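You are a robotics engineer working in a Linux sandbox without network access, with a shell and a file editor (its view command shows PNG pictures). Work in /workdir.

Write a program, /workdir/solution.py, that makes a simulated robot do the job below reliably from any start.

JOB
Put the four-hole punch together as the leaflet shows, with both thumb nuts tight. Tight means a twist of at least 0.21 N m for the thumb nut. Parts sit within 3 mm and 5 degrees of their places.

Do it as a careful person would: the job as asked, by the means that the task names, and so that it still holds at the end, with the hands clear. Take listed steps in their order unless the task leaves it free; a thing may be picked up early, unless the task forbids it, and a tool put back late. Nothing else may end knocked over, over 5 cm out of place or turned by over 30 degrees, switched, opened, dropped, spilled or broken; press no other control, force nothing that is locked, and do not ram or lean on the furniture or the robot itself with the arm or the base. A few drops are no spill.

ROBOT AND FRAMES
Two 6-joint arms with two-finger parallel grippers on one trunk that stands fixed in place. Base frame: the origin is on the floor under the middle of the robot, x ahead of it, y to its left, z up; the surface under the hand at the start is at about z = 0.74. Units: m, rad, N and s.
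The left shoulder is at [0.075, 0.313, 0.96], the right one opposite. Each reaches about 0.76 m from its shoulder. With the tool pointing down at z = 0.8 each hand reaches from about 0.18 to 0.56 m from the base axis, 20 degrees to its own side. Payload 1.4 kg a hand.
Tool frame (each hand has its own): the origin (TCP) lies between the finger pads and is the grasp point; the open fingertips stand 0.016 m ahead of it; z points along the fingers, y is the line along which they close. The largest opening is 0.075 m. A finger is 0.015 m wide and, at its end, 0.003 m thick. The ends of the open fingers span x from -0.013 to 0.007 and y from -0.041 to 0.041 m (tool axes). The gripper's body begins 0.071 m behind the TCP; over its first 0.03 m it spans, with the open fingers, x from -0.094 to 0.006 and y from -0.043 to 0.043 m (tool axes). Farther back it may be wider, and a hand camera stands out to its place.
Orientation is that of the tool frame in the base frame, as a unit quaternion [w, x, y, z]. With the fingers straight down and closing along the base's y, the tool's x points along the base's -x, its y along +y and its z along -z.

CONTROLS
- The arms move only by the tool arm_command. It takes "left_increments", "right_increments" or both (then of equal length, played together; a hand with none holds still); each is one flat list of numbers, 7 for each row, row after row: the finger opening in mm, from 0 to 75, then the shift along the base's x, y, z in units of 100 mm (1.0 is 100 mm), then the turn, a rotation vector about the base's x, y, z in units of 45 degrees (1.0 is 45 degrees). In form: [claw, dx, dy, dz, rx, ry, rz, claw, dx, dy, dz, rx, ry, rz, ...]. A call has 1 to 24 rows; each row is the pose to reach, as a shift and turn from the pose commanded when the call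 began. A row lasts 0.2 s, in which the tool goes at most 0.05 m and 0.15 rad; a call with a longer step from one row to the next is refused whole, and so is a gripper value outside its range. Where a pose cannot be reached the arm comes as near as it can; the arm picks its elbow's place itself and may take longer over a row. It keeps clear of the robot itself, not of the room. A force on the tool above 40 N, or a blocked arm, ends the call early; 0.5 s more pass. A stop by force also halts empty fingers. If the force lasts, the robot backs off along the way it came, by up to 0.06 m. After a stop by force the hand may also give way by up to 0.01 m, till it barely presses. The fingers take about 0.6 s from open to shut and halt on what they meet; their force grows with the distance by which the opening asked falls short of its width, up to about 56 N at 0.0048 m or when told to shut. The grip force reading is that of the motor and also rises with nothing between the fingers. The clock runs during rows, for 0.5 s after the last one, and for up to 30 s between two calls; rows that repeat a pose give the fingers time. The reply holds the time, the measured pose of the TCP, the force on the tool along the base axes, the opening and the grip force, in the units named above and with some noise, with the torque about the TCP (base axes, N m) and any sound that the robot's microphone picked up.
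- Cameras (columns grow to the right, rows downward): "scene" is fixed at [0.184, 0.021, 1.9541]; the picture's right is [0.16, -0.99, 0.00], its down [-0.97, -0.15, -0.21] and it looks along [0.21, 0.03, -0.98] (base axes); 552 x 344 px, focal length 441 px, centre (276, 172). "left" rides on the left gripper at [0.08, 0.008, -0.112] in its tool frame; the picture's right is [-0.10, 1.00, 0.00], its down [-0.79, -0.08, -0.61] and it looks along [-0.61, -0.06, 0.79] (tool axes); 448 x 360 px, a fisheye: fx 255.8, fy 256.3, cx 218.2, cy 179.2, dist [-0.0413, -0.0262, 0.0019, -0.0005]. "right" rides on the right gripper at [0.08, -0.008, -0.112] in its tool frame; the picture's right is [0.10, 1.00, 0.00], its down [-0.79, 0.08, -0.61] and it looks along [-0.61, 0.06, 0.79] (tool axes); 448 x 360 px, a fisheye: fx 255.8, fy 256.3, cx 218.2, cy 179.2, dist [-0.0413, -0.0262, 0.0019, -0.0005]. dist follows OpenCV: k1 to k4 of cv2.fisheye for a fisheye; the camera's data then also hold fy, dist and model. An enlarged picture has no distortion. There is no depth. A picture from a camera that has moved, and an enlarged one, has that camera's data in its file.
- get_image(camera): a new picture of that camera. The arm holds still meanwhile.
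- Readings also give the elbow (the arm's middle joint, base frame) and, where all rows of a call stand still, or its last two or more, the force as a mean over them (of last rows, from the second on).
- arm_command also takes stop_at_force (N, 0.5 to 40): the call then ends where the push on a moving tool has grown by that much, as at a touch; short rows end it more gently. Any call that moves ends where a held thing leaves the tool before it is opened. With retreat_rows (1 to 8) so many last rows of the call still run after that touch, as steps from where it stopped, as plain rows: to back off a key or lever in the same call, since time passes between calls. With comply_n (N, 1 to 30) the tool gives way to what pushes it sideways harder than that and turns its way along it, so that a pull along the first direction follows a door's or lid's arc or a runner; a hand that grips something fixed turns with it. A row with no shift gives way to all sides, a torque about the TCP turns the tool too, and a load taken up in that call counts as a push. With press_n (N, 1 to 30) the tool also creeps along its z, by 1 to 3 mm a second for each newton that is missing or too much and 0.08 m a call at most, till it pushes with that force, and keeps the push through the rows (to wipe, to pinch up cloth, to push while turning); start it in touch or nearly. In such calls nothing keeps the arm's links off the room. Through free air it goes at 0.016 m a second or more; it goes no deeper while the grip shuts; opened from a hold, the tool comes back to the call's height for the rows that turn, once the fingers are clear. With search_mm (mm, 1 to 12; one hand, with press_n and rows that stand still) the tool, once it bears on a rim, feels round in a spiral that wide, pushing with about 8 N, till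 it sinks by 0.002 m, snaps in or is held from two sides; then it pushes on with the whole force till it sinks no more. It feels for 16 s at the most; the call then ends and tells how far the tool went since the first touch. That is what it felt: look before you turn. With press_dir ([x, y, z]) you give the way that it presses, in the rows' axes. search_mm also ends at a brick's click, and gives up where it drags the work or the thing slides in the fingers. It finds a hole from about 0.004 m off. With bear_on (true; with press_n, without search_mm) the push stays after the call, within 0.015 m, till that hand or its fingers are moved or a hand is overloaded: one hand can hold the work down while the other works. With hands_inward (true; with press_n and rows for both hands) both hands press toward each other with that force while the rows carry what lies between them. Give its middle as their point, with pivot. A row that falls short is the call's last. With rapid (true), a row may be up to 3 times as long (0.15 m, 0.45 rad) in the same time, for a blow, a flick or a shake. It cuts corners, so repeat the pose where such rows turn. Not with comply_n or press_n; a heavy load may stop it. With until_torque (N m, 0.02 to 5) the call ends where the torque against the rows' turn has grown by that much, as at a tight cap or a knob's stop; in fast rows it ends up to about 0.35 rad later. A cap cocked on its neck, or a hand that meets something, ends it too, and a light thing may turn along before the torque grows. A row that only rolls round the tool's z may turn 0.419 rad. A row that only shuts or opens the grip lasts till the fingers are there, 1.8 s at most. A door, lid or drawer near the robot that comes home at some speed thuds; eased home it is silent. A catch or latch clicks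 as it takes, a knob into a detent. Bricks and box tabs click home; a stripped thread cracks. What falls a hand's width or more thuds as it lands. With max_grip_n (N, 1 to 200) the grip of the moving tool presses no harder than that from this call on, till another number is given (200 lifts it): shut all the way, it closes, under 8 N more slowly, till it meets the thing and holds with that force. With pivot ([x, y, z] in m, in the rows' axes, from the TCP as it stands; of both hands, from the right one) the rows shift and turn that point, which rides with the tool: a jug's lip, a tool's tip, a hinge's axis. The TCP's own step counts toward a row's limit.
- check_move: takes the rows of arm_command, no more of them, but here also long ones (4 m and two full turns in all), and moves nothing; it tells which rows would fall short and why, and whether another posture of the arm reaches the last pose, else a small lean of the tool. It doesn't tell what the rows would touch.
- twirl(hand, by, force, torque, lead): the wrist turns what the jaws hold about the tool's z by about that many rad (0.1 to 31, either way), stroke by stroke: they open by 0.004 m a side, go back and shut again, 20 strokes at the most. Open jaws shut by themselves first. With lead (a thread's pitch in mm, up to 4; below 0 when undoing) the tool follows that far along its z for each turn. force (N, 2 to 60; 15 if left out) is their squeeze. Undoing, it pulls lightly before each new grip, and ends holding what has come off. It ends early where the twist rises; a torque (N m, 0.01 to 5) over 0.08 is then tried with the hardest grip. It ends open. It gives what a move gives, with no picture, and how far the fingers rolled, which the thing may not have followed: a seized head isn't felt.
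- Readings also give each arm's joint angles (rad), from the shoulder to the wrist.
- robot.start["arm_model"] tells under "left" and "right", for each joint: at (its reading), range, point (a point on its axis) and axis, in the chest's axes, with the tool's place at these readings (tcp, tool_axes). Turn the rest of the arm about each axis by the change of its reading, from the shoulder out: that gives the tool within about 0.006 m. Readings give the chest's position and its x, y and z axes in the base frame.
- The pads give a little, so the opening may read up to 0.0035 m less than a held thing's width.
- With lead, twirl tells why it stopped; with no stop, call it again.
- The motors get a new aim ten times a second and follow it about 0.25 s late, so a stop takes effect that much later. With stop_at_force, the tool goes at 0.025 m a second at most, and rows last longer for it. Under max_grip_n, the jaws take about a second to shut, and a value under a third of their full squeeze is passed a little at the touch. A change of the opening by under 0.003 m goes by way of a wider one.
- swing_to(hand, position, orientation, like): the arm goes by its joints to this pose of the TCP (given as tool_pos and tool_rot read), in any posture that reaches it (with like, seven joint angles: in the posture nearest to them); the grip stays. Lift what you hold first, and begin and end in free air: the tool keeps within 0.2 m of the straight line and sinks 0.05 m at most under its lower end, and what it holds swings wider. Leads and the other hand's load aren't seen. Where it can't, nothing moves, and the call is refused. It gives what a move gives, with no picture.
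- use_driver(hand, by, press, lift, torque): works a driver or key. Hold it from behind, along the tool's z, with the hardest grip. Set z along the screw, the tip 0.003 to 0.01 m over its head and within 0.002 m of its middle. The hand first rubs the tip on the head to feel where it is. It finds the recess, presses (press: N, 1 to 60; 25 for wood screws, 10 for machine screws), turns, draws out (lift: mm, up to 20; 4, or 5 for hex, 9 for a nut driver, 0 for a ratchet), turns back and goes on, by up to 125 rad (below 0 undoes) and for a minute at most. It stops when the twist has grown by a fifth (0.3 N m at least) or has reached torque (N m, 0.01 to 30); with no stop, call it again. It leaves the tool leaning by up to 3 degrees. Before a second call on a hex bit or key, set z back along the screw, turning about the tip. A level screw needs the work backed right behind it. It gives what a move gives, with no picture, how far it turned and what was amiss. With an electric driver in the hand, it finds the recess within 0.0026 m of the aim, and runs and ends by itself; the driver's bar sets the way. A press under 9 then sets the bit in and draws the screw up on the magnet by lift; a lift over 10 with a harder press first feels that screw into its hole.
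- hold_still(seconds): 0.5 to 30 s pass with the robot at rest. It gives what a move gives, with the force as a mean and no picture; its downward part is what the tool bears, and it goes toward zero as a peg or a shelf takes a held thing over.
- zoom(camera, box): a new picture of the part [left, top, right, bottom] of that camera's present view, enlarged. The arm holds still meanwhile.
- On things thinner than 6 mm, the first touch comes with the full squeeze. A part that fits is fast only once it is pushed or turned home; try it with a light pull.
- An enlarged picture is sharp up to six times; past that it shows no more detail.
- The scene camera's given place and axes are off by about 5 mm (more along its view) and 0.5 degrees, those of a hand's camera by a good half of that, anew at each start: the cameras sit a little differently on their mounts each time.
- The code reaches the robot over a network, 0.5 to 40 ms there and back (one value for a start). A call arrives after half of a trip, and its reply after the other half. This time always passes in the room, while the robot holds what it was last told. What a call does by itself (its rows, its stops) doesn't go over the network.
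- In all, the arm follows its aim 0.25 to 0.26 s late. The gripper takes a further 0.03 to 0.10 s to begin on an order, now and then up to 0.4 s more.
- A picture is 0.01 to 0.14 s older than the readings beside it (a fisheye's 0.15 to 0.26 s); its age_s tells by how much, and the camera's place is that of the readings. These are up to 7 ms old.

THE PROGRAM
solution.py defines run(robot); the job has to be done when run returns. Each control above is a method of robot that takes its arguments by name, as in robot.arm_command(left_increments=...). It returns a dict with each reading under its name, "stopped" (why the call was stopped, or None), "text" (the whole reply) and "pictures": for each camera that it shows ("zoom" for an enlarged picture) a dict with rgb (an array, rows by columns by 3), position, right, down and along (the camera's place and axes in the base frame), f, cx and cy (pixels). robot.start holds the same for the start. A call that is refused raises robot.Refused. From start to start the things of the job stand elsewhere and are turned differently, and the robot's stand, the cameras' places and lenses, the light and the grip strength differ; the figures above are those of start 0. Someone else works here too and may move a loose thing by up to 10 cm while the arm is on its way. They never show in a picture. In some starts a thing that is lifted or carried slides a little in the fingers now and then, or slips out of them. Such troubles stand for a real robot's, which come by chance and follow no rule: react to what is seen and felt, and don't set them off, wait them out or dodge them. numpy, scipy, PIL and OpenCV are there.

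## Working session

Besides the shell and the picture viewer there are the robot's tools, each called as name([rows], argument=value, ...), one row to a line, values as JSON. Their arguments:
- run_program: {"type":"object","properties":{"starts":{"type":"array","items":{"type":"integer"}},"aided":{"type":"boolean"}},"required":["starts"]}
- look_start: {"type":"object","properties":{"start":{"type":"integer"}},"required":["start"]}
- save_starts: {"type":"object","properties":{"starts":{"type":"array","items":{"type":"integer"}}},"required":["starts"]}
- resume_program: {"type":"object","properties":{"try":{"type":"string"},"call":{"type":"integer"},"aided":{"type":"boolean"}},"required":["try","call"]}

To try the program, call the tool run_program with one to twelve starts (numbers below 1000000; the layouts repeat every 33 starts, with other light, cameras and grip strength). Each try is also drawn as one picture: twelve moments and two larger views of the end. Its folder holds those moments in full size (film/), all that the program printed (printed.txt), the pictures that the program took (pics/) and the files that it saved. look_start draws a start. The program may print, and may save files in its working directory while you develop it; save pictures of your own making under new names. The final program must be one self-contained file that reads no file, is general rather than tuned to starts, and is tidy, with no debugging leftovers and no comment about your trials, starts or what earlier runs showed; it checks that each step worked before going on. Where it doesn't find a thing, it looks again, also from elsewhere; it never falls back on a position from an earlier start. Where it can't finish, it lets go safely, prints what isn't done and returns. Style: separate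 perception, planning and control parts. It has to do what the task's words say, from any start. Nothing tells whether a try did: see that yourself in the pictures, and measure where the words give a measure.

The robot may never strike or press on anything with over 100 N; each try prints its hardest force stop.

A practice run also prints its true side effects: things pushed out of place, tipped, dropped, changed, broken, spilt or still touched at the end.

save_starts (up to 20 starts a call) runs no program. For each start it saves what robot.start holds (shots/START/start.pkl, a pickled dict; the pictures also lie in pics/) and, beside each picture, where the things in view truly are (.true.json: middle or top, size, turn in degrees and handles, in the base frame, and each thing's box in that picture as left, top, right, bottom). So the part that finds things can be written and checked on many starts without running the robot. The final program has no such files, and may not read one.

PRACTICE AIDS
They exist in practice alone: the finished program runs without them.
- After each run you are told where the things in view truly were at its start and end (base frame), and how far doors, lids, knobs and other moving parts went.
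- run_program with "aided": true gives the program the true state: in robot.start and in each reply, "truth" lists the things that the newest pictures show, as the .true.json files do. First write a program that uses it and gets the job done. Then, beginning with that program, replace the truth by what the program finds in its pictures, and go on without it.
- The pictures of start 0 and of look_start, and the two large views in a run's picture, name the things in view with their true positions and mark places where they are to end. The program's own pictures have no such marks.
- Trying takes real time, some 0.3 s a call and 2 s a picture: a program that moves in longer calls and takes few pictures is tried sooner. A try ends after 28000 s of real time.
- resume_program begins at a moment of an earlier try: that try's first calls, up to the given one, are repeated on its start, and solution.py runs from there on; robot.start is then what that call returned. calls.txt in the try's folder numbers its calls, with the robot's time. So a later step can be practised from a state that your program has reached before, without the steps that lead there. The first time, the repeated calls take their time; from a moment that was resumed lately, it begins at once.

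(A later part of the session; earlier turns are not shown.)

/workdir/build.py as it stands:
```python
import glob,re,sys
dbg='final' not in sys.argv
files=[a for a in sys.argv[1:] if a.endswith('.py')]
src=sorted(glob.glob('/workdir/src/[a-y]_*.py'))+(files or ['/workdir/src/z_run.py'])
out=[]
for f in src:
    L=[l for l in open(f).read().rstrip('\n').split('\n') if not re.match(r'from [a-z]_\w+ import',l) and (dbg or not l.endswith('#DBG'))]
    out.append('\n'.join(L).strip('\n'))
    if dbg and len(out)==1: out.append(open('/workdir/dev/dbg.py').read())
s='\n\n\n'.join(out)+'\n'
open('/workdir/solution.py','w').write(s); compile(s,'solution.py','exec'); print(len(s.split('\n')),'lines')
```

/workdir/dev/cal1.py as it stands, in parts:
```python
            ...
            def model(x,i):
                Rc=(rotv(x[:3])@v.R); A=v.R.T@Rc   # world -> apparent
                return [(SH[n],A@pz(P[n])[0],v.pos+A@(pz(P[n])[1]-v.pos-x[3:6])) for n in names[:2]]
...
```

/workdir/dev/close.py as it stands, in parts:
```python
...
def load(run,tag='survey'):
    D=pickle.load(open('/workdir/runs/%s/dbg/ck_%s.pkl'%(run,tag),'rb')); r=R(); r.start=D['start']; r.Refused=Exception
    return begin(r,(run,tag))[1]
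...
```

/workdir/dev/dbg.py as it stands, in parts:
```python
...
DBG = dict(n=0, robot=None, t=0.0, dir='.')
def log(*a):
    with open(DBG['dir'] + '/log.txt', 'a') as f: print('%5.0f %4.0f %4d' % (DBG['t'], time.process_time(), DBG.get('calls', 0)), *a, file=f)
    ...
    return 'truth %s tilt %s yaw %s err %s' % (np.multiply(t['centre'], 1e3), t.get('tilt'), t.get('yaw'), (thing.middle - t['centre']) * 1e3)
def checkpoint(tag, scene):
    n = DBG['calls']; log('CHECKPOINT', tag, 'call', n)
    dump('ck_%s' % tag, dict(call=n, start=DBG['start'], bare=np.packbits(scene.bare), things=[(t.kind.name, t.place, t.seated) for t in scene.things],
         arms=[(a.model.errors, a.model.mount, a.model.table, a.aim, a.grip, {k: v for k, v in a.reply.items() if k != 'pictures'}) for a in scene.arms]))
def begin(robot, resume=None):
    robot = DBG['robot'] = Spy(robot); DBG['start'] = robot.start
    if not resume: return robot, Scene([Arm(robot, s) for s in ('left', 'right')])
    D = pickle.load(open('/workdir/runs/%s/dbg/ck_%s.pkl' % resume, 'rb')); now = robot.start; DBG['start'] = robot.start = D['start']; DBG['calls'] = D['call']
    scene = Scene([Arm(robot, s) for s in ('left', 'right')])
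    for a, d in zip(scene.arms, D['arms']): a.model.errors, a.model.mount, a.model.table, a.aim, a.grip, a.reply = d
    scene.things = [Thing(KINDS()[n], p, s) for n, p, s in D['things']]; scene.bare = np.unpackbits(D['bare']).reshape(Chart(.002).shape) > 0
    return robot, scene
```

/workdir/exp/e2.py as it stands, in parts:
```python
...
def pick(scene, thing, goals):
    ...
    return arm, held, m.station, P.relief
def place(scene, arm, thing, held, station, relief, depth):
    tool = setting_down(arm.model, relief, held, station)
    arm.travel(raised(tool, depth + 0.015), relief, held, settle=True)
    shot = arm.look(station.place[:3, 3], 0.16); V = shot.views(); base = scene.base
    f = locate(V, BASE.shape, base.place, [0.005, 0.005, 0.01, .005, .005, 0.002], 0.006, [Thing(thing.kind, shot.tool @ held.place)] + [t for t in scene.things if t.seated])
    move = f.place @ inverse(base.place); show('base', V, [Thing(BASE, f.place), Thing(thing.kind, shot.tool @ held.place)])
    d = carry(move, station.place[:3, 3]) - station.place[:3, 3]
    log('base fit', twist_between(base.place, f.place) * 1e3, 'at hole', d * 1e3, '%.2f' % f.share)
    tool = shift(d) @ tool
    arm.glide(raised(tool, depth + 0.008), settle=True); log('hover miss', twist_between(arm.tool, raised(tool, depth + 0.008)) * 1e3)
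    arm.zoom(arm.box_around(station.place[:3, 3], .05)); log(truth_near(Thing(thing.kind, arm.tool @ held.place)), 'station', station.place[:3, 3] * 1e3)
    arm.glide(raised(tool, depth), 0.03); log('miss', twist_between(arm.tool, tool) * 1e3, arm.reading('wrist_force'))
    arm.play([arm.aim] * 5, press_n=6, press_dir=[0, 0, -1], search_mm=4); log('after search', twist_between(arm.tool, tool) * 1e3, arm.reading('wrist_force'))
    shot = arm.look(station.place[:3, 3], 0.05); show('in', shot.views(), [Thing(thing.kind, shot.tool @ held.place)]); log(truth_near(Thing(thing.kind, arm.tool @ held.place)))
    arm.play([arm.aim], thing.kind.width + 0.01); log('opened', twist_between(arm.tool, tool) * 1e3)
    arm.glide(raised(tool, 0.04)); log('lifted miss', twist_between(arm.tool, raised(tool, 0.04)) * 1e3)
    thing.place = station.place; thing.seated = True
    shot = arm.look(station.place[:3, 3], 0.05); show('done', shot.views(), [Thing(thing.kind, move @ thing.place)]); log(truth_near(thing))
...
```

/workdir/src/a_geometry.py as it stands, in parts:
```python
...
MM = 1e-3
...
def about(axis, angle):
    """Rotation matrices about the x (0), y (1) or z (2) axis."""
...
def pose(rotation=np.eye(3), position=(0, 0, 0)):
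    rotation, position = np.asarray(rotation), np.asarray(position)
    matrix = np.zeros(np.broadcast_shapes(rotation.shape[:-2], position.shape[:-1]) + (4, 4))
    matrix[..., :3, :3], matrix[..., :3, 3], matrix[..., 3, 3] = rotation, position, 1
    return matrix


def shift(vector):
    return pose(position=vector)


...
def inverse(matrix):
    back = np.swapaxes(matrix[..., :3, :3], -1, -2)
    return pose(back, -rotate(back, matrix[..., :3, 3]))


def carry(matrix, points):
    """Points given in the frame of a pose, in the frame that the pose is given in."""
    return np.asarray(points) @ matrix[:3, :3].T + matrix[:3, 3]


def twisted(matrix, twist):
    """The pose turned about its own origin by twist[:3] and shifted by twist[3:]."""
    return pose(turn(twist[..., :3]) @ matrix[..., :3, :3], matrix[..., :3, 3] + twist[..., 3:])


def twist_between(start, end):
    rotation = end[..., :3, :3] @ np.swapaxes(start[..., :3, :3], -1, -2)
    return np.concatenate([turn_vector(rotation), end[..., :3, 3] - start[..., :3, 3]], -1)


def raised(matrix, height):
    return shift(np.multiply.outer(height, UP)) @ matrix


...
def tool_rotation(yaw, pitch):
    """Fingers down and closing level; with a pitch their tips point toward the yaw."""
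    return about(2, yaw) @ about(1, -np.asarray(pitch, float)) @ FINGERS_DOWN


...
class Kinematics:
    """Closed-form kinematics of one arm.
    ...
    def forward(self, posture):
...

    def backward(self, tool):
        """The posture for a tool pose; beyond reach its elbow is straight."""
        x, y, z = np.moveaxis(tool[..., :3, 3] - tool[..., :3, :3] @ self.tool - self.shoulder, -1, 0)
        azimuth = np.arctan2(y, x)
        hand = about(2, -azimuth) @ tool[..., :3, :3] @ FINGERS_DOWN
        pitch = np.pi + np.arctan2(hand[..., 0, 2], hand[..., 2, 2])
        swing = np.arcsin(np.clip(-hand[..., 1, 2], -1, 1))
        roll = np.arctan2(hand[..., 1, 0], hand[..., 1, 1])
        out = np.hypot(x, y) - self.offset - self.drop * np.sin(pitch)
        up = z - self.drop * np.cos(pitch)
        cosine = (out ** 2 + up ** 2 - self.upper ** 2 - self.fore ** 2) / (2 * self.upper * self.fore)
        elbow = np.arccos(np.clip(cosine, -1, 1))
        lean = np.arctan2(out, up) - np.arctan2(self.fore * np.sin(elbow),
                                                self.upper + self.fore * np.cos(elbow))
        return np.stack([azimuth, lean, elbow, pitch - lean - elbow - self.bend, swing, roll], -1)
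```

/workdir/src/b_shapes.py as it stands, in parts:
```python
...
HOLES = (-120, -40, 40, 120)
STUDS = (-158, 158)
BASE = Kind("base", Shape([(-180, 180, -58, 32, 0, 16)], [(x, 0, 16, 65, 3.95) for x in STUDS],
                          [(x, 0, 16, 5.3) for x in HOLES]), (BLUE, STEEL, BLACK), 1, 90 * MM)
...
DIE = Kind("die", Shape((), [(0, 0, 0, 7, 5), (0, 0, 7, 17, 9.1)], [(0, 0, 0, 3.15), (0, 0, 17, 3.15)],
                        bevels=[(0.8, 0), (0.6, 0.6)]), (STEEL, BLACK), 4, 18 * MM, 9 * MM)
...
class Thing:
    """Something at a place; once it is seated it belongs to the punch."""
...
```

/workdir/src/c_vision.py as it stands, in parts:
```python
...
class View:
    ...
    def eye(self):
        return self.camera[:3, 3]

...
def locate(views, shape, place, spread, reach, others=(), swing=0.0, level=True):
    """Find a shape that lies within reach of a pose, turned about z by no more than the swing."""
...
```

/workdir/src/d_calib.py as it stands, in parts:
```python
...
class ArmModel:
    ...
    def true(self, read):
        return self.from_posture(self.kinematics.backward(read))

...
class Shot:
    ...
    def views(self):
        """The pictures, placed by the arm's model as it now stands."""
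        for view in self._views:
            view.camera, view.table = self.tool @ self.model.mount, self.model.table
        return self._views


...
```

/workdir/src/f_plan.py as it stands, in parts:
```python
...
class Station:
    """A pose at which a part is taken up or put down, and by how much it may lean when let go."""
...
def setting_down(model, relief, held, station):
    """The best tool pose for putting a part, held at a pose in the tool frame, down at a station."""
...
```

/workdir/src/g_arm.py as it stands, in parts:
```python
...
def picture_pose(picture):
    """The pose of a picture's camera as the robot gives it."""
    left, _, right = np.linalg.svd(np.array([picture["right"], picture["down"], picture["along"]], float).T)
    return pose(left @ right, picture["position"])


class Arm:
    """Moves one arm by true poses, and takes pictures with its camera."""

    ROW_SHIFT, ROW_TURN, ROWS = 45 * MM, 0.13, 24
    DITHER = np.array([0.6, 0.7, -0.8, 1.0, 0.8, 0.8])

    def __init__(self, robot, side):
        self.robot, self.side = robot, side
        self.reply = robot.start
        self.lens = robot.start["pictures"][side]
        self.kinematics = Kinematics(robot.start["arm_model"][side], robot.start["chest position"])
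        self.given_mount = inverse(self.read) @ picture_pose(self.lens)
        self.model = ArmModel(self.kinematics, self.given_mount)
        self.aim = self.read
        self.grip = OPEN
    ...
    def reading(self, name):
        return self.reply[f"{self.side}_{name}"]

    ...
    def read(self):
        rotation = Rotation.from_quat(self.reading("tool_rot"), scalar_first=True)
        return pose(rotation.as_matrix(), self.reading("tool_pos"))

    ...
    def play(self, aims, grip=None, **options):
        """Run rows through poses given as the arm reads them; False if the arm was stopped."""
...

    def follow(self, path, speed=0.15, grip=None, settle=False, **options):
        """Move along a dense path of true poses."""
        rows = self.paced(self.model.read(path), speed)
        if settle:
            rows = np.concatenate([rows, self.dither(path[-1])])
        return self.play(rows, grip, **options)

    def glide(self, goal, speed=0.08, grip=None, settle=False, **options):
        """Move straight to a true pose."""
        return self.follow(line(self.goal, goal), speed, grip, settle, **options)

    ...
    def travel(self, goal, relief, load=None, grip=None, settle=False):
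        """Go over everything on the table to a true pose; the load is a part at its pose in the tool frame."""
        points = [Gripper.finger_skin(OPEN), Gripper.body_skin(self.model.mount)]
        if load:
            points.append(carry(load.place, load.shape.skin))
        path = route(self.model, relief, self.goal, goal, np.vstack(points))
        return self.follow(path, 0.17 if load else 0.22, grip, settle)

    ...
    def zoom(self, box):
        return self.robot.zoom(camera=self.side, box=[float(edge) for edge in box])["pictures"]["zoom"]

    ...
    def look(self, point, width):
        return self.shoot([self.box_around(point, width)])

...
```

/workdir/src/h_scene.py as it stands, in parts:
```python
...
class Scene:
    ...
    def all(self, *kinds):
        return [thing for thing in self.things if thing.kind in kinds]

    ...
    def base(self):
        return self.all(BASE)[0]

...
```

resume_program(try="019_start7", call=108)

```text
start 7: the program ran to its end; ended at 137 s after 54 calls; force stops 0; side effects: none; picture: runs/023_start7/film.png
truly, at the start (base frame, m): punch base middle [0.486, 0.045, 0.773], turned -83.0 degrees; punch die middle [0.595, 0.223, 0.748], turned -70.0 degrees; return spring middle [0.511, 0.542, 0.753], turned 135.0 degrees; punch pin middle [0.762, -0.244, 0.764], turned 107.0 degrees; punch die middle [0.616, 0.051, 0.748], turned -55.0 degrees; return spring middle [0.369, 0.151, 0.753], turned 57.0 degrees; punch pin middle [0.717, -0.323, 0.764], turned -98.0 degrees; punch die middle [0.651, 0.466, 0.748], turned 56.0 degrees; return spring middle [0.388, 0.381, 0.759], turned -149.0 degrees; punch pin middle [0.66, -0.336, 0.764], turned -76.0 degrees; punch die middle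 [0.401, 0.552, 0.748], turned 179.0 degrees; return spring middle [0.503, 0.347, 0.753], turned -125.0 degrees; punch pin middle [0.399, -0.399, 0.77], turned 74.0 degrees; spacer collar middle [0.306, 0.378, 0.746], turned 159.0 degrees; spacer collar middle [0.305, 0.115, 0.746], turned -9.0 degrees; paper bed middle [0.485, 0.287, 0.749], turned 1.0 degrees
truly, at the end (base frame, m): punch base middle [0.486, 0.045, 0.773], turned -83.0 degrees; punch die middle [0.595, 0.223, 0.748], turned -70.0 degrees; return spring middle [0.511, 0.542, 0.753], turned 135.0 degrees; punch pin middle [0.762, -0.244, 0.764], turned 107.0 degrees; punch die middle [0.616, 0.051, 0.748], turned -55.0 degrees; punch pin middle [0.717, -0.323, 0.764], turned -98.0 degrees; punch die middle [0.651, 0.466, 0.748], turned 56.0 degrees; return spring middle [0.388, 0.381, 0.759], turned -149.0 degrees; punch pin middle [0.66, -0.336, 0.764], turned -76.0 degrees; punch die middle [0.401, 0.552, 0.748], turned 179.0 degrees; return spring middle [0.503, 0.347, 0.753], turned -125.0 degrees; punch pin middle [0.399, -0.399, 0.77], turned 74.0 degrees; spacer collar middle [0.306, 0.378, 0.746], turned 159.0 degrees; paper bed middle [0.485, 0.287, 0.749], turned 1.0 degrees; guide bar middle [0.491, -0.169, 0.748], turned 0.0 degrees; press bar middle [0.465, -0.243, 0.751], turned -173.0 degrees
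```

```bash
cd /workdir; cut -c1-200 runs/023_start7/log.txt; cat > /tmp/t.py <<'EOF'
import sys; sys.path.insert(0,'/workdir/dev'); import lib, close
from sol import *
scene=close.load('019_start7'); K=scene.arms[0].kinematics
O=pickle.load(open('/workdir/runs/023_start7/dbg/stiff.pkl','rb')); D=[];T=[]
for tag,qa,q,F,M,tool in O:
    J=(twist_between(K.forward(q),K.forward(q+1e-5*np.eye(6)))/1e-5)
    tau=J@np.r_[M,F]; D.append(qa-q); T.append(tau)
D=np.array(D);T=np.array(T); np.set_printoptions(precision=3)
for j in range(6):
    A=np.c_[D[:,j],np.ones(len(D))]; c=np.linalg.lstsq(A,T[:,j],rcond=None)[0]; print(j,c,'res %.3f'%np.std(A@c-T[:,j]),'range',D[:,j].min(),D[:,j].max())
print(np.c_[D*1e3][:14].round(0)); print(T[:14])
EOF
python3 /tmp/t.py
```

```text
    0    1  108 [0.4 0.1]
   77    1  111 hover [ 5.6 -0.2  1.5  0.6  0.7  0.6] [-0.8, 0.3, -0.2] [0.01, 0.0, 0.0]
   80    1  113 d5 [ 6.7  1.8 -0.5 -0.9  1.6 -2.1] [1.2, -0.3, -0.3] [0.02, 0.01, 0.0]
   82    1  115 d0 [ 4.3 -0.1 -1.3  0.2  0.8 -1.7] [-0.1, -0.4, 0.1] [0.0, 0.01, 0.02]
   84    1  117 d-5 [ 7.2  3.7 -0.5 -0.3  0.8 -3.1] [-1.5, 0.1, 3.2] [0.03, 0.0, 0.01]
   86    1  119 d-10 [ 7.2  3.8 -0.5 -0.3  0.8 -7.5] [-2.7, 1.2, 7.7] [0.09, 0.11, 0.0]
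   88    1  121 d-15 [  7.4   5.8  -0.6  -0.1   1.4 -11.9] [-5.9, 4.3, 13.8] [0.11, 0.19, 0.0]
   90    1  123 d-22 [  5.7   6.1  -1.1  -0.2   0.5 -18. ] [-8.4, 6.8, 22.2] [0.18, 0.32, -0.02]
   92    2  125 v(8, 0) [  4.3  -6.6   4.9   6.9  -0.3 -11.6] [-8.9, 5.2, 15.1] [0.13, 0.12, 0.0]
   94    2  127 v(0, 8) [ 23.6  11.4   3.9  -0.5   7.3 -11.8] [-6.4, 1.7, 12.4] [0.16, 0.14, 0.01]
   96    2  129 v(-8, 0) [  9.4  25.7  -3.9  -6.5   2.6 -12. ] [-3.5, 3.2, 11.2] [0.09, 0.16, -0.05]
   99    2  131 v(0, -8) [-18.9  14.6  -5.    0.9  -4.8 -11.9] [-7.0, 6.1, 15.0] [0.07, 0.16, -0.03]
  101    2  133 v(0, 0) [ -5.9  11.1  -4.   -0.3   1.  -12.1] [-5.1, 2.1, 12.6] [0.15, 0.2, 0.03]
  103    2  135 up [-9.   4.8 -4.8  1.4 -1.9  2.3] [-0.2, 0.0, -0.4] [0.04, -0.02, -0.04]
  111    2  138 hover [ 0.8 -5.4 -0.1  0.  -0.7  0.3] [-0.8, 0.3, -0.1] [0.01, -0.03, 0.01]
  113    2  140 d5 [ 1.8 -0.6  2.2 -1.   1.1 -2.8] [-0.5, 0.2, -0.2] [0.0, 0.0, 0.02]
  115    2  142 d0 [ 1.9 -1.1  2.5 -1.   0.9 -1.9] [0.3, 0.6, 0.4] [-0.03, 0.01, 0.01]
  118    2  144 d-5 [ 2.2 -1.   0.5 -0.9  0.6 -4.7] [-1.1, 0.5, 3.5] [0.02, 0.01, 0.0]
  120    2  146 d-10 [ 1.9 -1.1  2.5 -0.8  0.6 -9.4] [-1.6, 0.5, 5.8] [0.04, 0.06, -0.02]
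  122    2  148 d-15 [  1.4   0.7   4.6  -1.    0.1 -13.7] [-3.1, 2.1, 9.2] [0.0, 0.08, 0.03]
  124    2  150 d-22 [  1.3   0.7   4.6  -1.    0.5 -20. ] [-4.7, 3.0, 14.4] [0.04, 0.16, 0.03]
  126    2  152 v(8, 0) [ -8.4 -20.    9.5   5.8  -0.5 -13.7] [-4.5, 1.6, 9.5] [0.04, 0.12, -0.01]
  128    2  154 v(0, 8) [ 13.1   1.6  10.4  -1.1   7.3 -13.6] [-2.5, -1.4, 9.0] [0.13, 0.12, 0.06]
  130    2  156 v(-8, 0) [  2.   16.3   7.8  -7.1   2.  -13.7] [-0.6, 1.4, 9.1] [0.11, 0.12, -0.06]
  132    2  158 v(0, -8) [-20.2  -1.3   7.2   0.   -5.6 -13.7] [-3.0, 3.3, 9.5] [0.0, 0.09, 0.0]
  135    2  160 v(0, 0) [-14.1   5.5   4.5  -1.1   0.5 -13.7] [-1.1, 0.6, 10.3] [0.12, 0.09, 0.01]
  137    2  162 up [-15.1   3.3   0.1   0.2  -1.4   2.4] [0.0, -0.7, -0.5] [0.04, -0.03, 0.01]
0 [-59.864  -0.091] res 0.202 range -0.005258191061492057 0.010839464541112731
1 [-75.978  -0.016] res 0.407 range -0.008352791905876122 0.06964557590342046
2 [-50.079  -0.156] res 0.326 range -0.017683376614717528 0.023248328747146774
3 [-6.084 -0.045] res 0.238 range -0.0686608555895003 0.009004561256264587
4 [-9.894  0.038] res 0.130 range -0.02477970866221682 0.008853914406931618
5 [-6.258 -0.044] res 0.051 range -0.011666762777147871 0.015782427101300067
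[[  1.  -1.  -4.   8.   4.  -2.]
 [ -0.   5.   3.  -2.   3.  -2.]
 [  1.   6.   0.  -4.   1.  -4.]
 [ -0.  11.  -3.  -1.   2.  -2.]
 [ -0.  28.  -1. -20.   2.  -2.]
 [  2.  45.  -1. -35.  -0.  -3.]
 [  1.  70.  -1. -60.  -1.  -2.]
 [  9.  56. -18. -42.   4.  -8.]
 [ 11.  39.   3. -19.   5. -12.]
 [ -2.  34.   7. -15. -10.   4.]
 [  4.  51. -11. -41. -25.   6.]
 [  9.  44.   4. -44. -17.  -4.]
 [  4.  -3.  -9.   9. -13.  -2.]
 [ -4.  -1.   1.  -3.   5.   3.]]
[[-0.105  0.204  0.385  0.199 -0.039 -0.004]
 [ 0.203 -0.063 -0.358 -0.175  0.083 -0.019]
 [-0.125 -0.065 -0.1   -0.046 -0.054  0.036]
 [-0.326 -0.938 -0.292 -0.113 -0.062  0.015]
 [-0.296 -2.168 -0.619 -0.184  0.007 -0.018]
 [-0.145 -3.506 -0.193  0.096  0.165 -0.072]
 [-0.013 -5.773 -0.645 -0.016  0.35  -0.146]
 [-0.584 -3.482  0.662  0.547  0.037 -0.08 ]
 [-1.027 -3.234 -0.414 -0.078 -0.208  0.014]
 [ 0.05  -3.05  -0.64  -0.203  0.211 -0.11 ]
 [ 0.078 -3.619  0.324  0.383  0.347 -0.154]
 [-0.582 -3.418 -0.736 -0.148  0.003 -0.008]
 [-0.088  0.182  0.184  0.09  -0.019 -0.056]
 [-0.093  0.151  0.326  0.179 -0.02  -0.016]]
```

```bash
cd /workdir; cat > /tmp/t.py <<'EOF'
import sys; sys.path.insert(0,'/workdir/dev'); import lib, close, json
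from sol import *
scene=close.load('019_start7'); arm=scene.arms[0]; K=arm.kinematics; np.set_printoptions(precision=3)
import glob
f=sorted(glob.glob('/workdir/runs/022_start7/pics/*zoom.json')); 
for g in f: 
    p=json.load(open(g)); R=picture_pose(p)@inverse(arm.given_mount); print(g[-14:],R[:3,3],np.degrees(K.backward(R)).round(1))
p=json.load(open(f[-4])); R=picture_pose(p)@inverse(arm.given_mount); q=K.backward(R)
J=(twist_between(K.forward(q),K.forward(q+1e-5*np.eye(6)))/1e-5)
A=twisted(R,np.array([50,166,-8,-37,14,-36])*1e-3); dq=K.backward(A)-q; tau=J@np.array([0,0,0,.5,1.1,-8.1]); print(dq,tau,tau/dq)
EOF
python3 /tmp/t.py; grep -n "" runs/022_start7/calls.txt | sed -n 140,150p
```

```text
/126_zoom.json [0.593 0.219 0.825] [-8.8 49.2 58.4 29.5 -0.7 -4.8]
/135_zoom.json [0.593 0.219 0.803] [-8.9 51.7 58.9 27.2 -0.6 -4.9]
/139_zoom.json [0.489 0.075 0.811] [-28.3  38.6  80.9  17.1   2.6   2.9]
/142_zoom.json [0.491 0.073 0.804] [-28.4  39.6  81.1  15.7   2.6   3.1]
/145_zoom.json [0.491 0.073 0.79 ] [-28.4  41.3  81.5  13.7   2.6   3. ]
/149_zoom.json [0.491 0.074 0.824] [-28.3  37.5  79.5  19.5   2.6   3. ]
/152_zoom.json [0.609 0.04  0.83 ] [-25.8  53.8  55.4  12.7   1.4  -0.2]
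/160_zoom.json [0.608 0.04  0.807] [-25.8  55.9  56.6   9.8   1.3  -0.3]
/164_zoom.json [0.477 0.157 0.813] [-24.8  26.7 107.   -6.1  22.9  29.5]
/166_zoom.json [0.477 0.154 0.806] [-25.1  28.1 106.6  -6.8  23.1  29.8]
/170_zoom.json [0.482 0.15  0.802] [-26.2  29.2 115.6 -27.3  25.5  29.9]
/173_zoom.json [0.447 0.163 0.793] [-26.3  25.6 115.8 -13.6  24.6  30.6]
/177_zoom.json [0.36  0.575 0.788] [ 43.   25.5 113.5  -9.3  -3.3  -7.6]
/185_zoom.json [0.391 0.567 0.807] [ 38.9  25.5 107.   -2.3  -1.   -4.4]
[ 0.003  0.026  0.031  0.12  -0.028  0.013] [ 0.539  3.447  2.413  1.227 -0.083 -0.089] [193.283 133.701  77.446  10.265   2.978  -6.936]
140:140 126.3 s arm_command
141:141 126.3 s zoom
142:142 130.7 s arm_command
143:143 130.7 s zoom
144:144 131.9 s arm_command
145:145 149.8 s arm_command
146:146 149.8 s zoom
147:147 150.7 s arm_command
148:148 152.1 s arm_command
149:149 152.1 s zoom
150:150 157.5 s arm_command
```

```bash
cd /workdir; python3 - <<'EOF'
s=open('src/a_geometry.py').read()
s=s.replace('''    def backward(self, tool):''','''    def jacobian(self, posture):
        """The tool's turn and shift for each radian of each joint, one joint in each row."""
        posture = posture[..., None, :]
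        return twist_between(self.forward(posture), self.forward(posture + 1e-5 * np.eye(6))) / 1e-5

    def backward(self, tool):''')
open('src/a_geometry.py','w').write(s)
s=open('src/g_arm.py').read()
s=s.replace('''    DITHER = np.array([0.6, 0.7, -0.8, 1.0, 0.8, 0.8])
''','''    DITHER = np.array([0.6, 0.7, -0.8, 1.0, 0.8, 0.8])
    STIFFNESS = np.array([80.0, 80.0, 80.0, 10.0, 10.0, 10.0])
''')
s=s.replace('''    def follow(self''','''    def pressing(self, tools, force):
        """The aims at which the soft joints, standing at true tool poses, press straight down with a force."""
        postures = self.model.posture(tools)
        give = self.kinematics.jacobian(postures)[..., 5] / self.STIFFNESS
        return self.kinematics.forward(postures - np.asarray(force)[..., None] * give)

    def follow(self''')
open('src/g_arm.py','w').write(s)
s=open('dev/dbg.py').read()
s=s.replace("def checkpoint(tag, scene):","def checkpoint(tag, scene, **extra):").replace("dict(call=n,","dict(call=n, extra=extra,").replace("    return robot, scene\n","    DBG['extra'] = D.get('extra')\n    return robot, scene\n")
open('dev/dbg.py','w').write(s)
s=open('exp/e2.py').read()
open('exp/e5.py','w').write(s[:s.index('def place')]+'''
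def hover(scene, arm, thing, held, station, relief, depth):
    tool = setting_down(arm.model, relief, held, station)
    arm.travel(raised(tool, depth + 0.012), relief, held, settle=True)
    shot = arm.look(station.place[:3, 3], 0.16); V = shot.views(); base = scene.base
    f = locate(V, BASE.shape, base.place, [0.005, 0.005, 0.01, .005, .005, 0.002], 0.006, [Thing(thing.kind, shot.tool @ held.place)] + [t for t in scene.things if t.seated])
    move = f.place @ inverse(base.place); d = carry(move, station.place[:3, 3]) - station.place[:3, 3]
    log('base fit', twist_between(base.place, f.place) * 1e3, 'at hole', d * 1e3, '%.2f' % f.share)
    return shift(d) @ tool
def search(arm, touch, force, radius, wave, period=7.3):
    k = np.arange(24); ang = k * 2 * np.pi / period; r = radius * np.minimum((k + 1) / 21, (23 - k) / 3)
    tools = shift(np.c_[r * np.cos(ang), r * np.sin(ang), 0 * r]) @ touch
    F = force * np.minimum(1, (k + 1) / 2) * (1 + wave * np.cos(k * 2 * np.pi / 3) * (k < 22))
    arm.play(arm.pressing(tools, F))
def run(robot):
    robot, scene = begin(robot, ('019_start7', 'survey'))
    goals = [Station(scene.base.place @ shift([x * MM, 0, 9 * MM]), 0, True) for x in HOLES[:1]]
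    thing = scene.all(DIE)[1]
    arm, held, station, relief = pick(scene, thing, goals)
    tool = hover(scene, arm, thing, held, station, relief, 7 * MM)
    checkpoint('hover', scene, tool=tool, held=held.place)
    for force, radius, wave in ((3, 5, 0), (3, 5, .8), (2, 7, .8)):
        for off in ((0, 0), (2, 0), (-2, 0), (0, 2), (0, -2)):
            touch = shift(np.array([*off, 7]) * MM) @ tool
            arm.glide(raised(touch, 0.007), settle=True); m0 = twist_between(tool, arm.tool) * 1e3
            arm.glide(raised(touch, -0.002), 0.03); m1 = twist_between(tool, arm.tool) * 1e3
            search(arm, touch, force, radius * MM, wave); m2 = twist_between(tool, arm.tool) * 1e3
            log(force, radius, wave, off, m0[3:], m1[3:], m2, arm.reading('wrist_force'))
            arm.glide(raised(touch, 0), 0.05)
''')
EOF
python3 build.py exp/e5.py
```

```text
1885 lines
```

resume_program(try="019_start7", call=108, aided=true)

```text
start 7: the program ran to its end; ended at 273 s after 73 calls; force stops 0; side effects: hp die1 is still touched; picture: runs/024_start7/film.png
truly, at the start (base frame, m): punch base middle [0.486, 0.045, 0.773], turned -83.0 degrees; punch die middle [0.595, 0.223, 0.748], turned -70.0 degrees; return spring middle [0.511, 0.542, 0.753], turned 135.0 degrees; punch pin middle [0.762, -0.244, 0.764], turned 107.0 degrees; punch die middle [0.616, 0.051, 0.748], turned -55.0 degrees; return spring middle [0.369, 0.151, 0.753], turned 57.0 degrees; punch pin middle [0.717, -0.323, 0.764], turned -98.0 degrees; punch die middle [0.651, 0.466, 0.748], turned 56.0 degrees; return spring middle [0.388, 0.381, 0.759], turned -149.0 degrees; punch pin middle [0.66, -0.336, 0.764], turned -76.0 degrees; punch die middle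 [0.401, 0.552, 0.748], turned 179.0 degrees; return spring middle [0.503, 0.347, 0.753], turned -125.0 degrees; punch pin middle [0.399, -0.399, 0.77], turned 74.0 degrees; spacer collar middle [0.306, 0.378, 0.746], turned 159.0 degrees; spacer collar middle [0.305, 0.115, 0.746], turned -9.0 degrees; paper bed middle [0.485, 0.287, 0.749], turned 1.0 degrees
truly, at the end (base frame, m): punch base middle [0.486, 0.045, 0.773], turned -83.0 degrees; punch die middle [0.595, 0.223, 0.748], turned -70.0 degrees; return spring middle [0.511, 0.542, 0.753], turned 135.0 degrees; punch pin middle [0.762, -0.244, 0.764], turned 107.0 degrees; punch die middle [0.484, 0.165, 0.763], turned -21.0 degrees; punch pin middle [0.717, -0.323, 0.764], turned -98.0 degrees; punch die middle [0.651, 0.466, 0.748], turned 56.0 degrees; return spring middle [0.388, 0.381, 0.759], turned -149.0 degrees; punch pin middle [0.66, -0.336, 0.764], turned -76.0 degrees; punch die middle [0.401, 0.552, 0.748], turned 179.0 degrees; return spring middle [0.503, 0.347, 0.753], turned -125.0 degrees; punch pin middle [0.399, -0.399, 0.77], turned 74.0 degrees; spacer collar middle [0.306, 0.378, 0.746], turned 159.0 degrees; spacer collar middle [0.305, 0.115, 0.746], turned -9.0 degrees; paper bed middle [0.485, 0.287, 0.749], turned 1.0 degrees; guide bar middle [0.491, -0.169, 0.748], turned 0.0 degrees
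```

```bash
cd /workdir; cut -c1-200 runs/024_start7/log.txt
```

```text
    0    1  108 PICK die left cost 1.1 pitch 38 opening 0.033
   76    1  111 close die t0 234 c0.38 e0.58
   76    1  111  delta [-0.6 -0.1 -1.8] truth [616.  51. 748.] tilt 0 yaw -55.0 err [-0.8 -6.7 -1.7]
   81    1  112 hover miss [1.1 0.7 0.2 0.3 0.1 0.1]
   83    1  113 land miss [ 1.2  0.8  0.2  0.6 -0.2 -2.8]
   84    1  114 land miss again [-0.9  0.5 -0.8  0.7 -0.6 -0.1]
   85    1  115 closed 0.0162 59.3 miss [-0.9  0.5 -0.8  0.  -0.4  0.6]
   87    2  118 held [ 5.4  0.  16.3] [-1.3  6.1  1.   0.9  0.2  0.8] 0.98 truth [613.  51. 770.] tilt 1 yaw -56.0 err [-0.4 -5.8 -1.9]
   94    2  121 base fit [ 1.1  3.1  0.4  0.1 -2.7 -0.5] at hole [ 0.1 -2.7 -0.3] 0.94
   94    2  121 CHECKPOINT hover call 121
  104    2  124 3 5 0 (0, 0) [-0.6  0.8 13.5] [-0.8  0.2  6.7] [ 0.7 12.1 -1.1 -2.3 -0.7  1.3] [2.0, 0.4, -2.0]
  116    2  128 3 5 0 (2, 0) [ 1.4  1.4 13.5] [2.  0.4 7.2] [ 7.1 17.2 -3.1 -2.4 -0.4  1.5] [4.1, -0.9, -1.0]
  128    2  132 3 5 0 (-2, 0) [-3.3  0.4 13.1] [-2.1 -0.1  5.8] [-2.2  9.1  2.2 -2.5 -0.2  2. ] [1.3, 0.2, -1.7]
  141    2  136 3 5 0 (0, 2) [ 0.1  1.5 13.3] [0.4 1.6 6.4] [ 4.3 14.6 -1.8 -3.1  2.3  5.7] [-1.9, 0.5, 4.2]
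  152    2  140 3 5 0 (0, -2) [-1.7 -1.3 12.8] [-1.1 -3.1  7.6] [ 3.7 12.2 -2.5 -2.8 -2.2  5.7] [0.5, -0.5, 3.3]
  164    2  144 3 5 0.8 (0, 0) [-0.3  0.1 12.8] [ 0.5 -0.2  6.5] [-0.3 13.9  0.9 -2.2 -0.2  2.1] [1.3, 0.0, 0.0]
  176    2  148 3 5 0.8 (2, 0) [-0.1  1.  12.1] [0.7 0.2 6.2] [ 3.9  8.2 -4.5  0.4 -0.3  5.5] [0.4, -1.4, 3.8]
  188    2  152 3 5 0.8 (-2, 0) [-3.5 -0.6 12.2] [-2.2 -0.5  5.8] [ 2.3  4.9  3.2 -2.7 -0.1  3. ] [1.6, -0.8, -0.1]
  200    2  156 3 5 0.8 (0, 2) [-0.7  0.4 13.1] [0.5 0.7 6.8] [-5.6 11.8 -2.8 -2.3  0.5  2.3] [1.2, 0.2, -0.8]
  212    2  160 3 5 0.8 (0, -2) [-2.  -2.  11.9] [ 0.4 -2.9  7.4] [ 5.7 11.5  4.5 -2.5 -0.9  2.7] [1.0, 0.0, 0.1]
  224    2  164 2 7 0.8 (0, 0) [-0.5  0.3 13.2] [-0.5 -1.4  7.1] [ 2.7 10.4 -0.7 -1.9  0.   2.7] [4.5, -1.3, -1.3]
  236    2  168 2 7 0.8 (2, 0) [ 0.3  0.5 12.5] [ 1.4 -0.3  6.9] [ 6.3 21.1 -2.8 -1.7  0.5  1.1] [1.0, -1.4, -0.9]
  248    2  172 2 7 0.8 (-2, 0) [-2.7 -0.2 13.6] [-2.6 -0.8  7.4] [ 0.4  4.8  2.6 -2.5 -0.4  3.7] [0.9, -1.6, -0.3]
  260    2  176 2 7 0.8 (0, 2) [-0.9  2.3 13.7] [-0.5  1.6  6.6] [ 4.2 17.1 -1.8 -2.   0.7  2.8] [0.8, -1.6, 1.6]
  272    2  180 2 7 0.8 (0, -2) [-1.8 -1.4 12.5] [-0.8 -2.1  6.9] [10.1 14.5  3.7 -2.1 -1.7  3.1] [4.5, -2.4, -1.2]
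```

```bash
cd /workdir; cat > /tmp/t.py <<'EOF'
import sys; sys.path.insert(0,'/workdir/dev'); import lib, json, glob
from sol import *
ims=[]
for s in range(20):
    S=pickle.load(open('/workdir/shots/%d/start.pkl'%s,'rb')); p=S['pictures']['scene']
    T=[t for f in glob.glob('/workdir/shots/%d/**/*.true.json'%s,recursive=True) for t in (lambda j: j if isinstance(j,list) else j.get('things',[]))(json.load(open(f)))]
    b=[t for t in T if t['name']=='punch base'][0]; c=np.array(b['centre']); y=np.radians(b['yaw']); R=about(2,y)
    st=[c+R@[x*MM,13*MM,0] for x in STUDS]
    print(s,np.array(p['position'])*1e3,'f %.0f'%p['f'],p['rgb'].shape,'base',c[:2]*1e3,b['yaw'],'stud r',[int(1e3*min(np.hypot(q[0]-.06,q[1]-sy) for sy in(.3,-.3))) for q in st])
    ims.append(cv2.resize(p['rgb'],(400,250),interpolation=cv2.INTER_AREA))
cv2.imwrite('/tmp/w/a.png',np.vstack([np.hstack(ims[i:i+4]) for i in range(0,20,4)])[:,:,::-1])
K=Kinematics(S['arm_model']['left'],S['chest position'])
for p in (0,3,5,10,15,20):
    r=np.arange(.4,.7,.001); q=K.backward(pose(tool_rotation(0,np.radians(p)),np.c_[.06+r,.3+0*r,.808+0*r])); ok=(q[:,2]>.1)&(q<K.high).all(1)&(q>K.low).all(1); print(p,r[ok].max(),np.degrees(q[ok][-1]))
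print(np.degrees(K.low),np.degrees(K.high))
EOF
python3 /tmp/t.py
```

```text
0 [ 184.    21.  1954.1] f 441 (344, 552, 3) base [465.  50.] -90.0 stud r [428, 459]
1 [  -7.9  717.9 1915.3] f 473 (344, 552, 3) base [ 354. -172.] 148.0 stud r [422, 252]
2 [ 163.7  969.2 1723. ] f 442 (344, 552, 3) base [448. -31.] -89.0 stud r [434, 418]
3 [ 177.5 1076.2 1181.3] f 473 (344, 552, 3) base [418.  22.] -91.0 stud r [392, 403]
4 [ 204.4  908.4 1068.4] f 468 (344, 552, 3) base [463. -67.] -90.0 stud r [465, 422]
5 [ -55.8  951.  1125.5] f 473 (344, 552, 3) base [443.  49.] -95.0 stud r [420, 427]
6 [-288.8  507.6 1958.8] f 452 (344, 552, 3) base [454.  27.] 81.0 stud r [396, 421]
7 [ 232.3  -42.5 1910.6] f 473 (344, 552, 3) base [486.  45.] -83.0 stud r [430, 495]
8 [  58.   -21.4 1815. ] f 432 (344, 552, 3) base [537. -41.] 101.0 stud r [504, 473]
9 [ 174.5  899.2 1069.4] f 473 (344, 552, 3) base [465. -50.] -90.0 stud r [459, 428]
10 [  20.9  939.2 1221.7] f 412 (344, 552, 3) base [365.  50.] -90.0 stud r [331, 371]
11 [ 245.   -94.5 1885.2] f 376 (344, 552, 3) base [ 470. -155.] -88.0 stud r [512, 428]
12 [ 394.   775.  1593.4] f 351 (344, 552, 3) base [456.  -1.] -92.0 stud r [438, 427]
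13 [ 203.3  883.3 1066.8] f 473 (344, 552, 3) base [ 444. -159.] -89.0 stud r [494, 400]
14 [-246.9  676.9 1962.5] f 473 (344, 552, 3) base [371.  55.] -92.0 stud r [340, 374]
15 [ 237.4  -70.1 1882.4] f 438 (344, 552, 3) base [469. -61.] -89.0 stud r [465, 432]
16 [ 130.  -201.8 1899.4] f 408 (344, 552, 3) base [ 378. -216.] 170.0 stud r [473, 188]
17 [ 127.2 -111.5 1918.6] f 442 (344, 552, 3) base [346.  54.] -98.0 stud r [333, 339]
18 [ 178.7  199.1 1838.2] f 457 (344, 552, 3) base [465. -80.] -90.0 stud r [473, 422]
19 [ 213.3 1074.3 1699.8] f 452 (344, 552, 3) base [470.  44.] -91.0 stud r [436, 459]
0 0.4830000000000001 [ 0.  75.8  8.9 81.6 -0.  -0. ]
3 0.4960000000000001 [ 0.  76.7  6.6 80.  -0.  -0. ]
5 0.5040000000000001 [ 0.  76.1  7.6 77.5 -0.  -0. ]
10 0.5250000000000001 [ 0.  75.8  7.9 72.5 -0.  -0. ]
15 0.5470000000000002 [ 0.  76.9  5.9 68.4 -0.  -0. ]
20 0.5680000000000002 [ 0.  76.1  8.1 62.  -0.  -0. ]
[-173.   -88.   -11.8  -88.   -88.  -118. ] [148.  118.  161.2  88.   88.  118. ]
```

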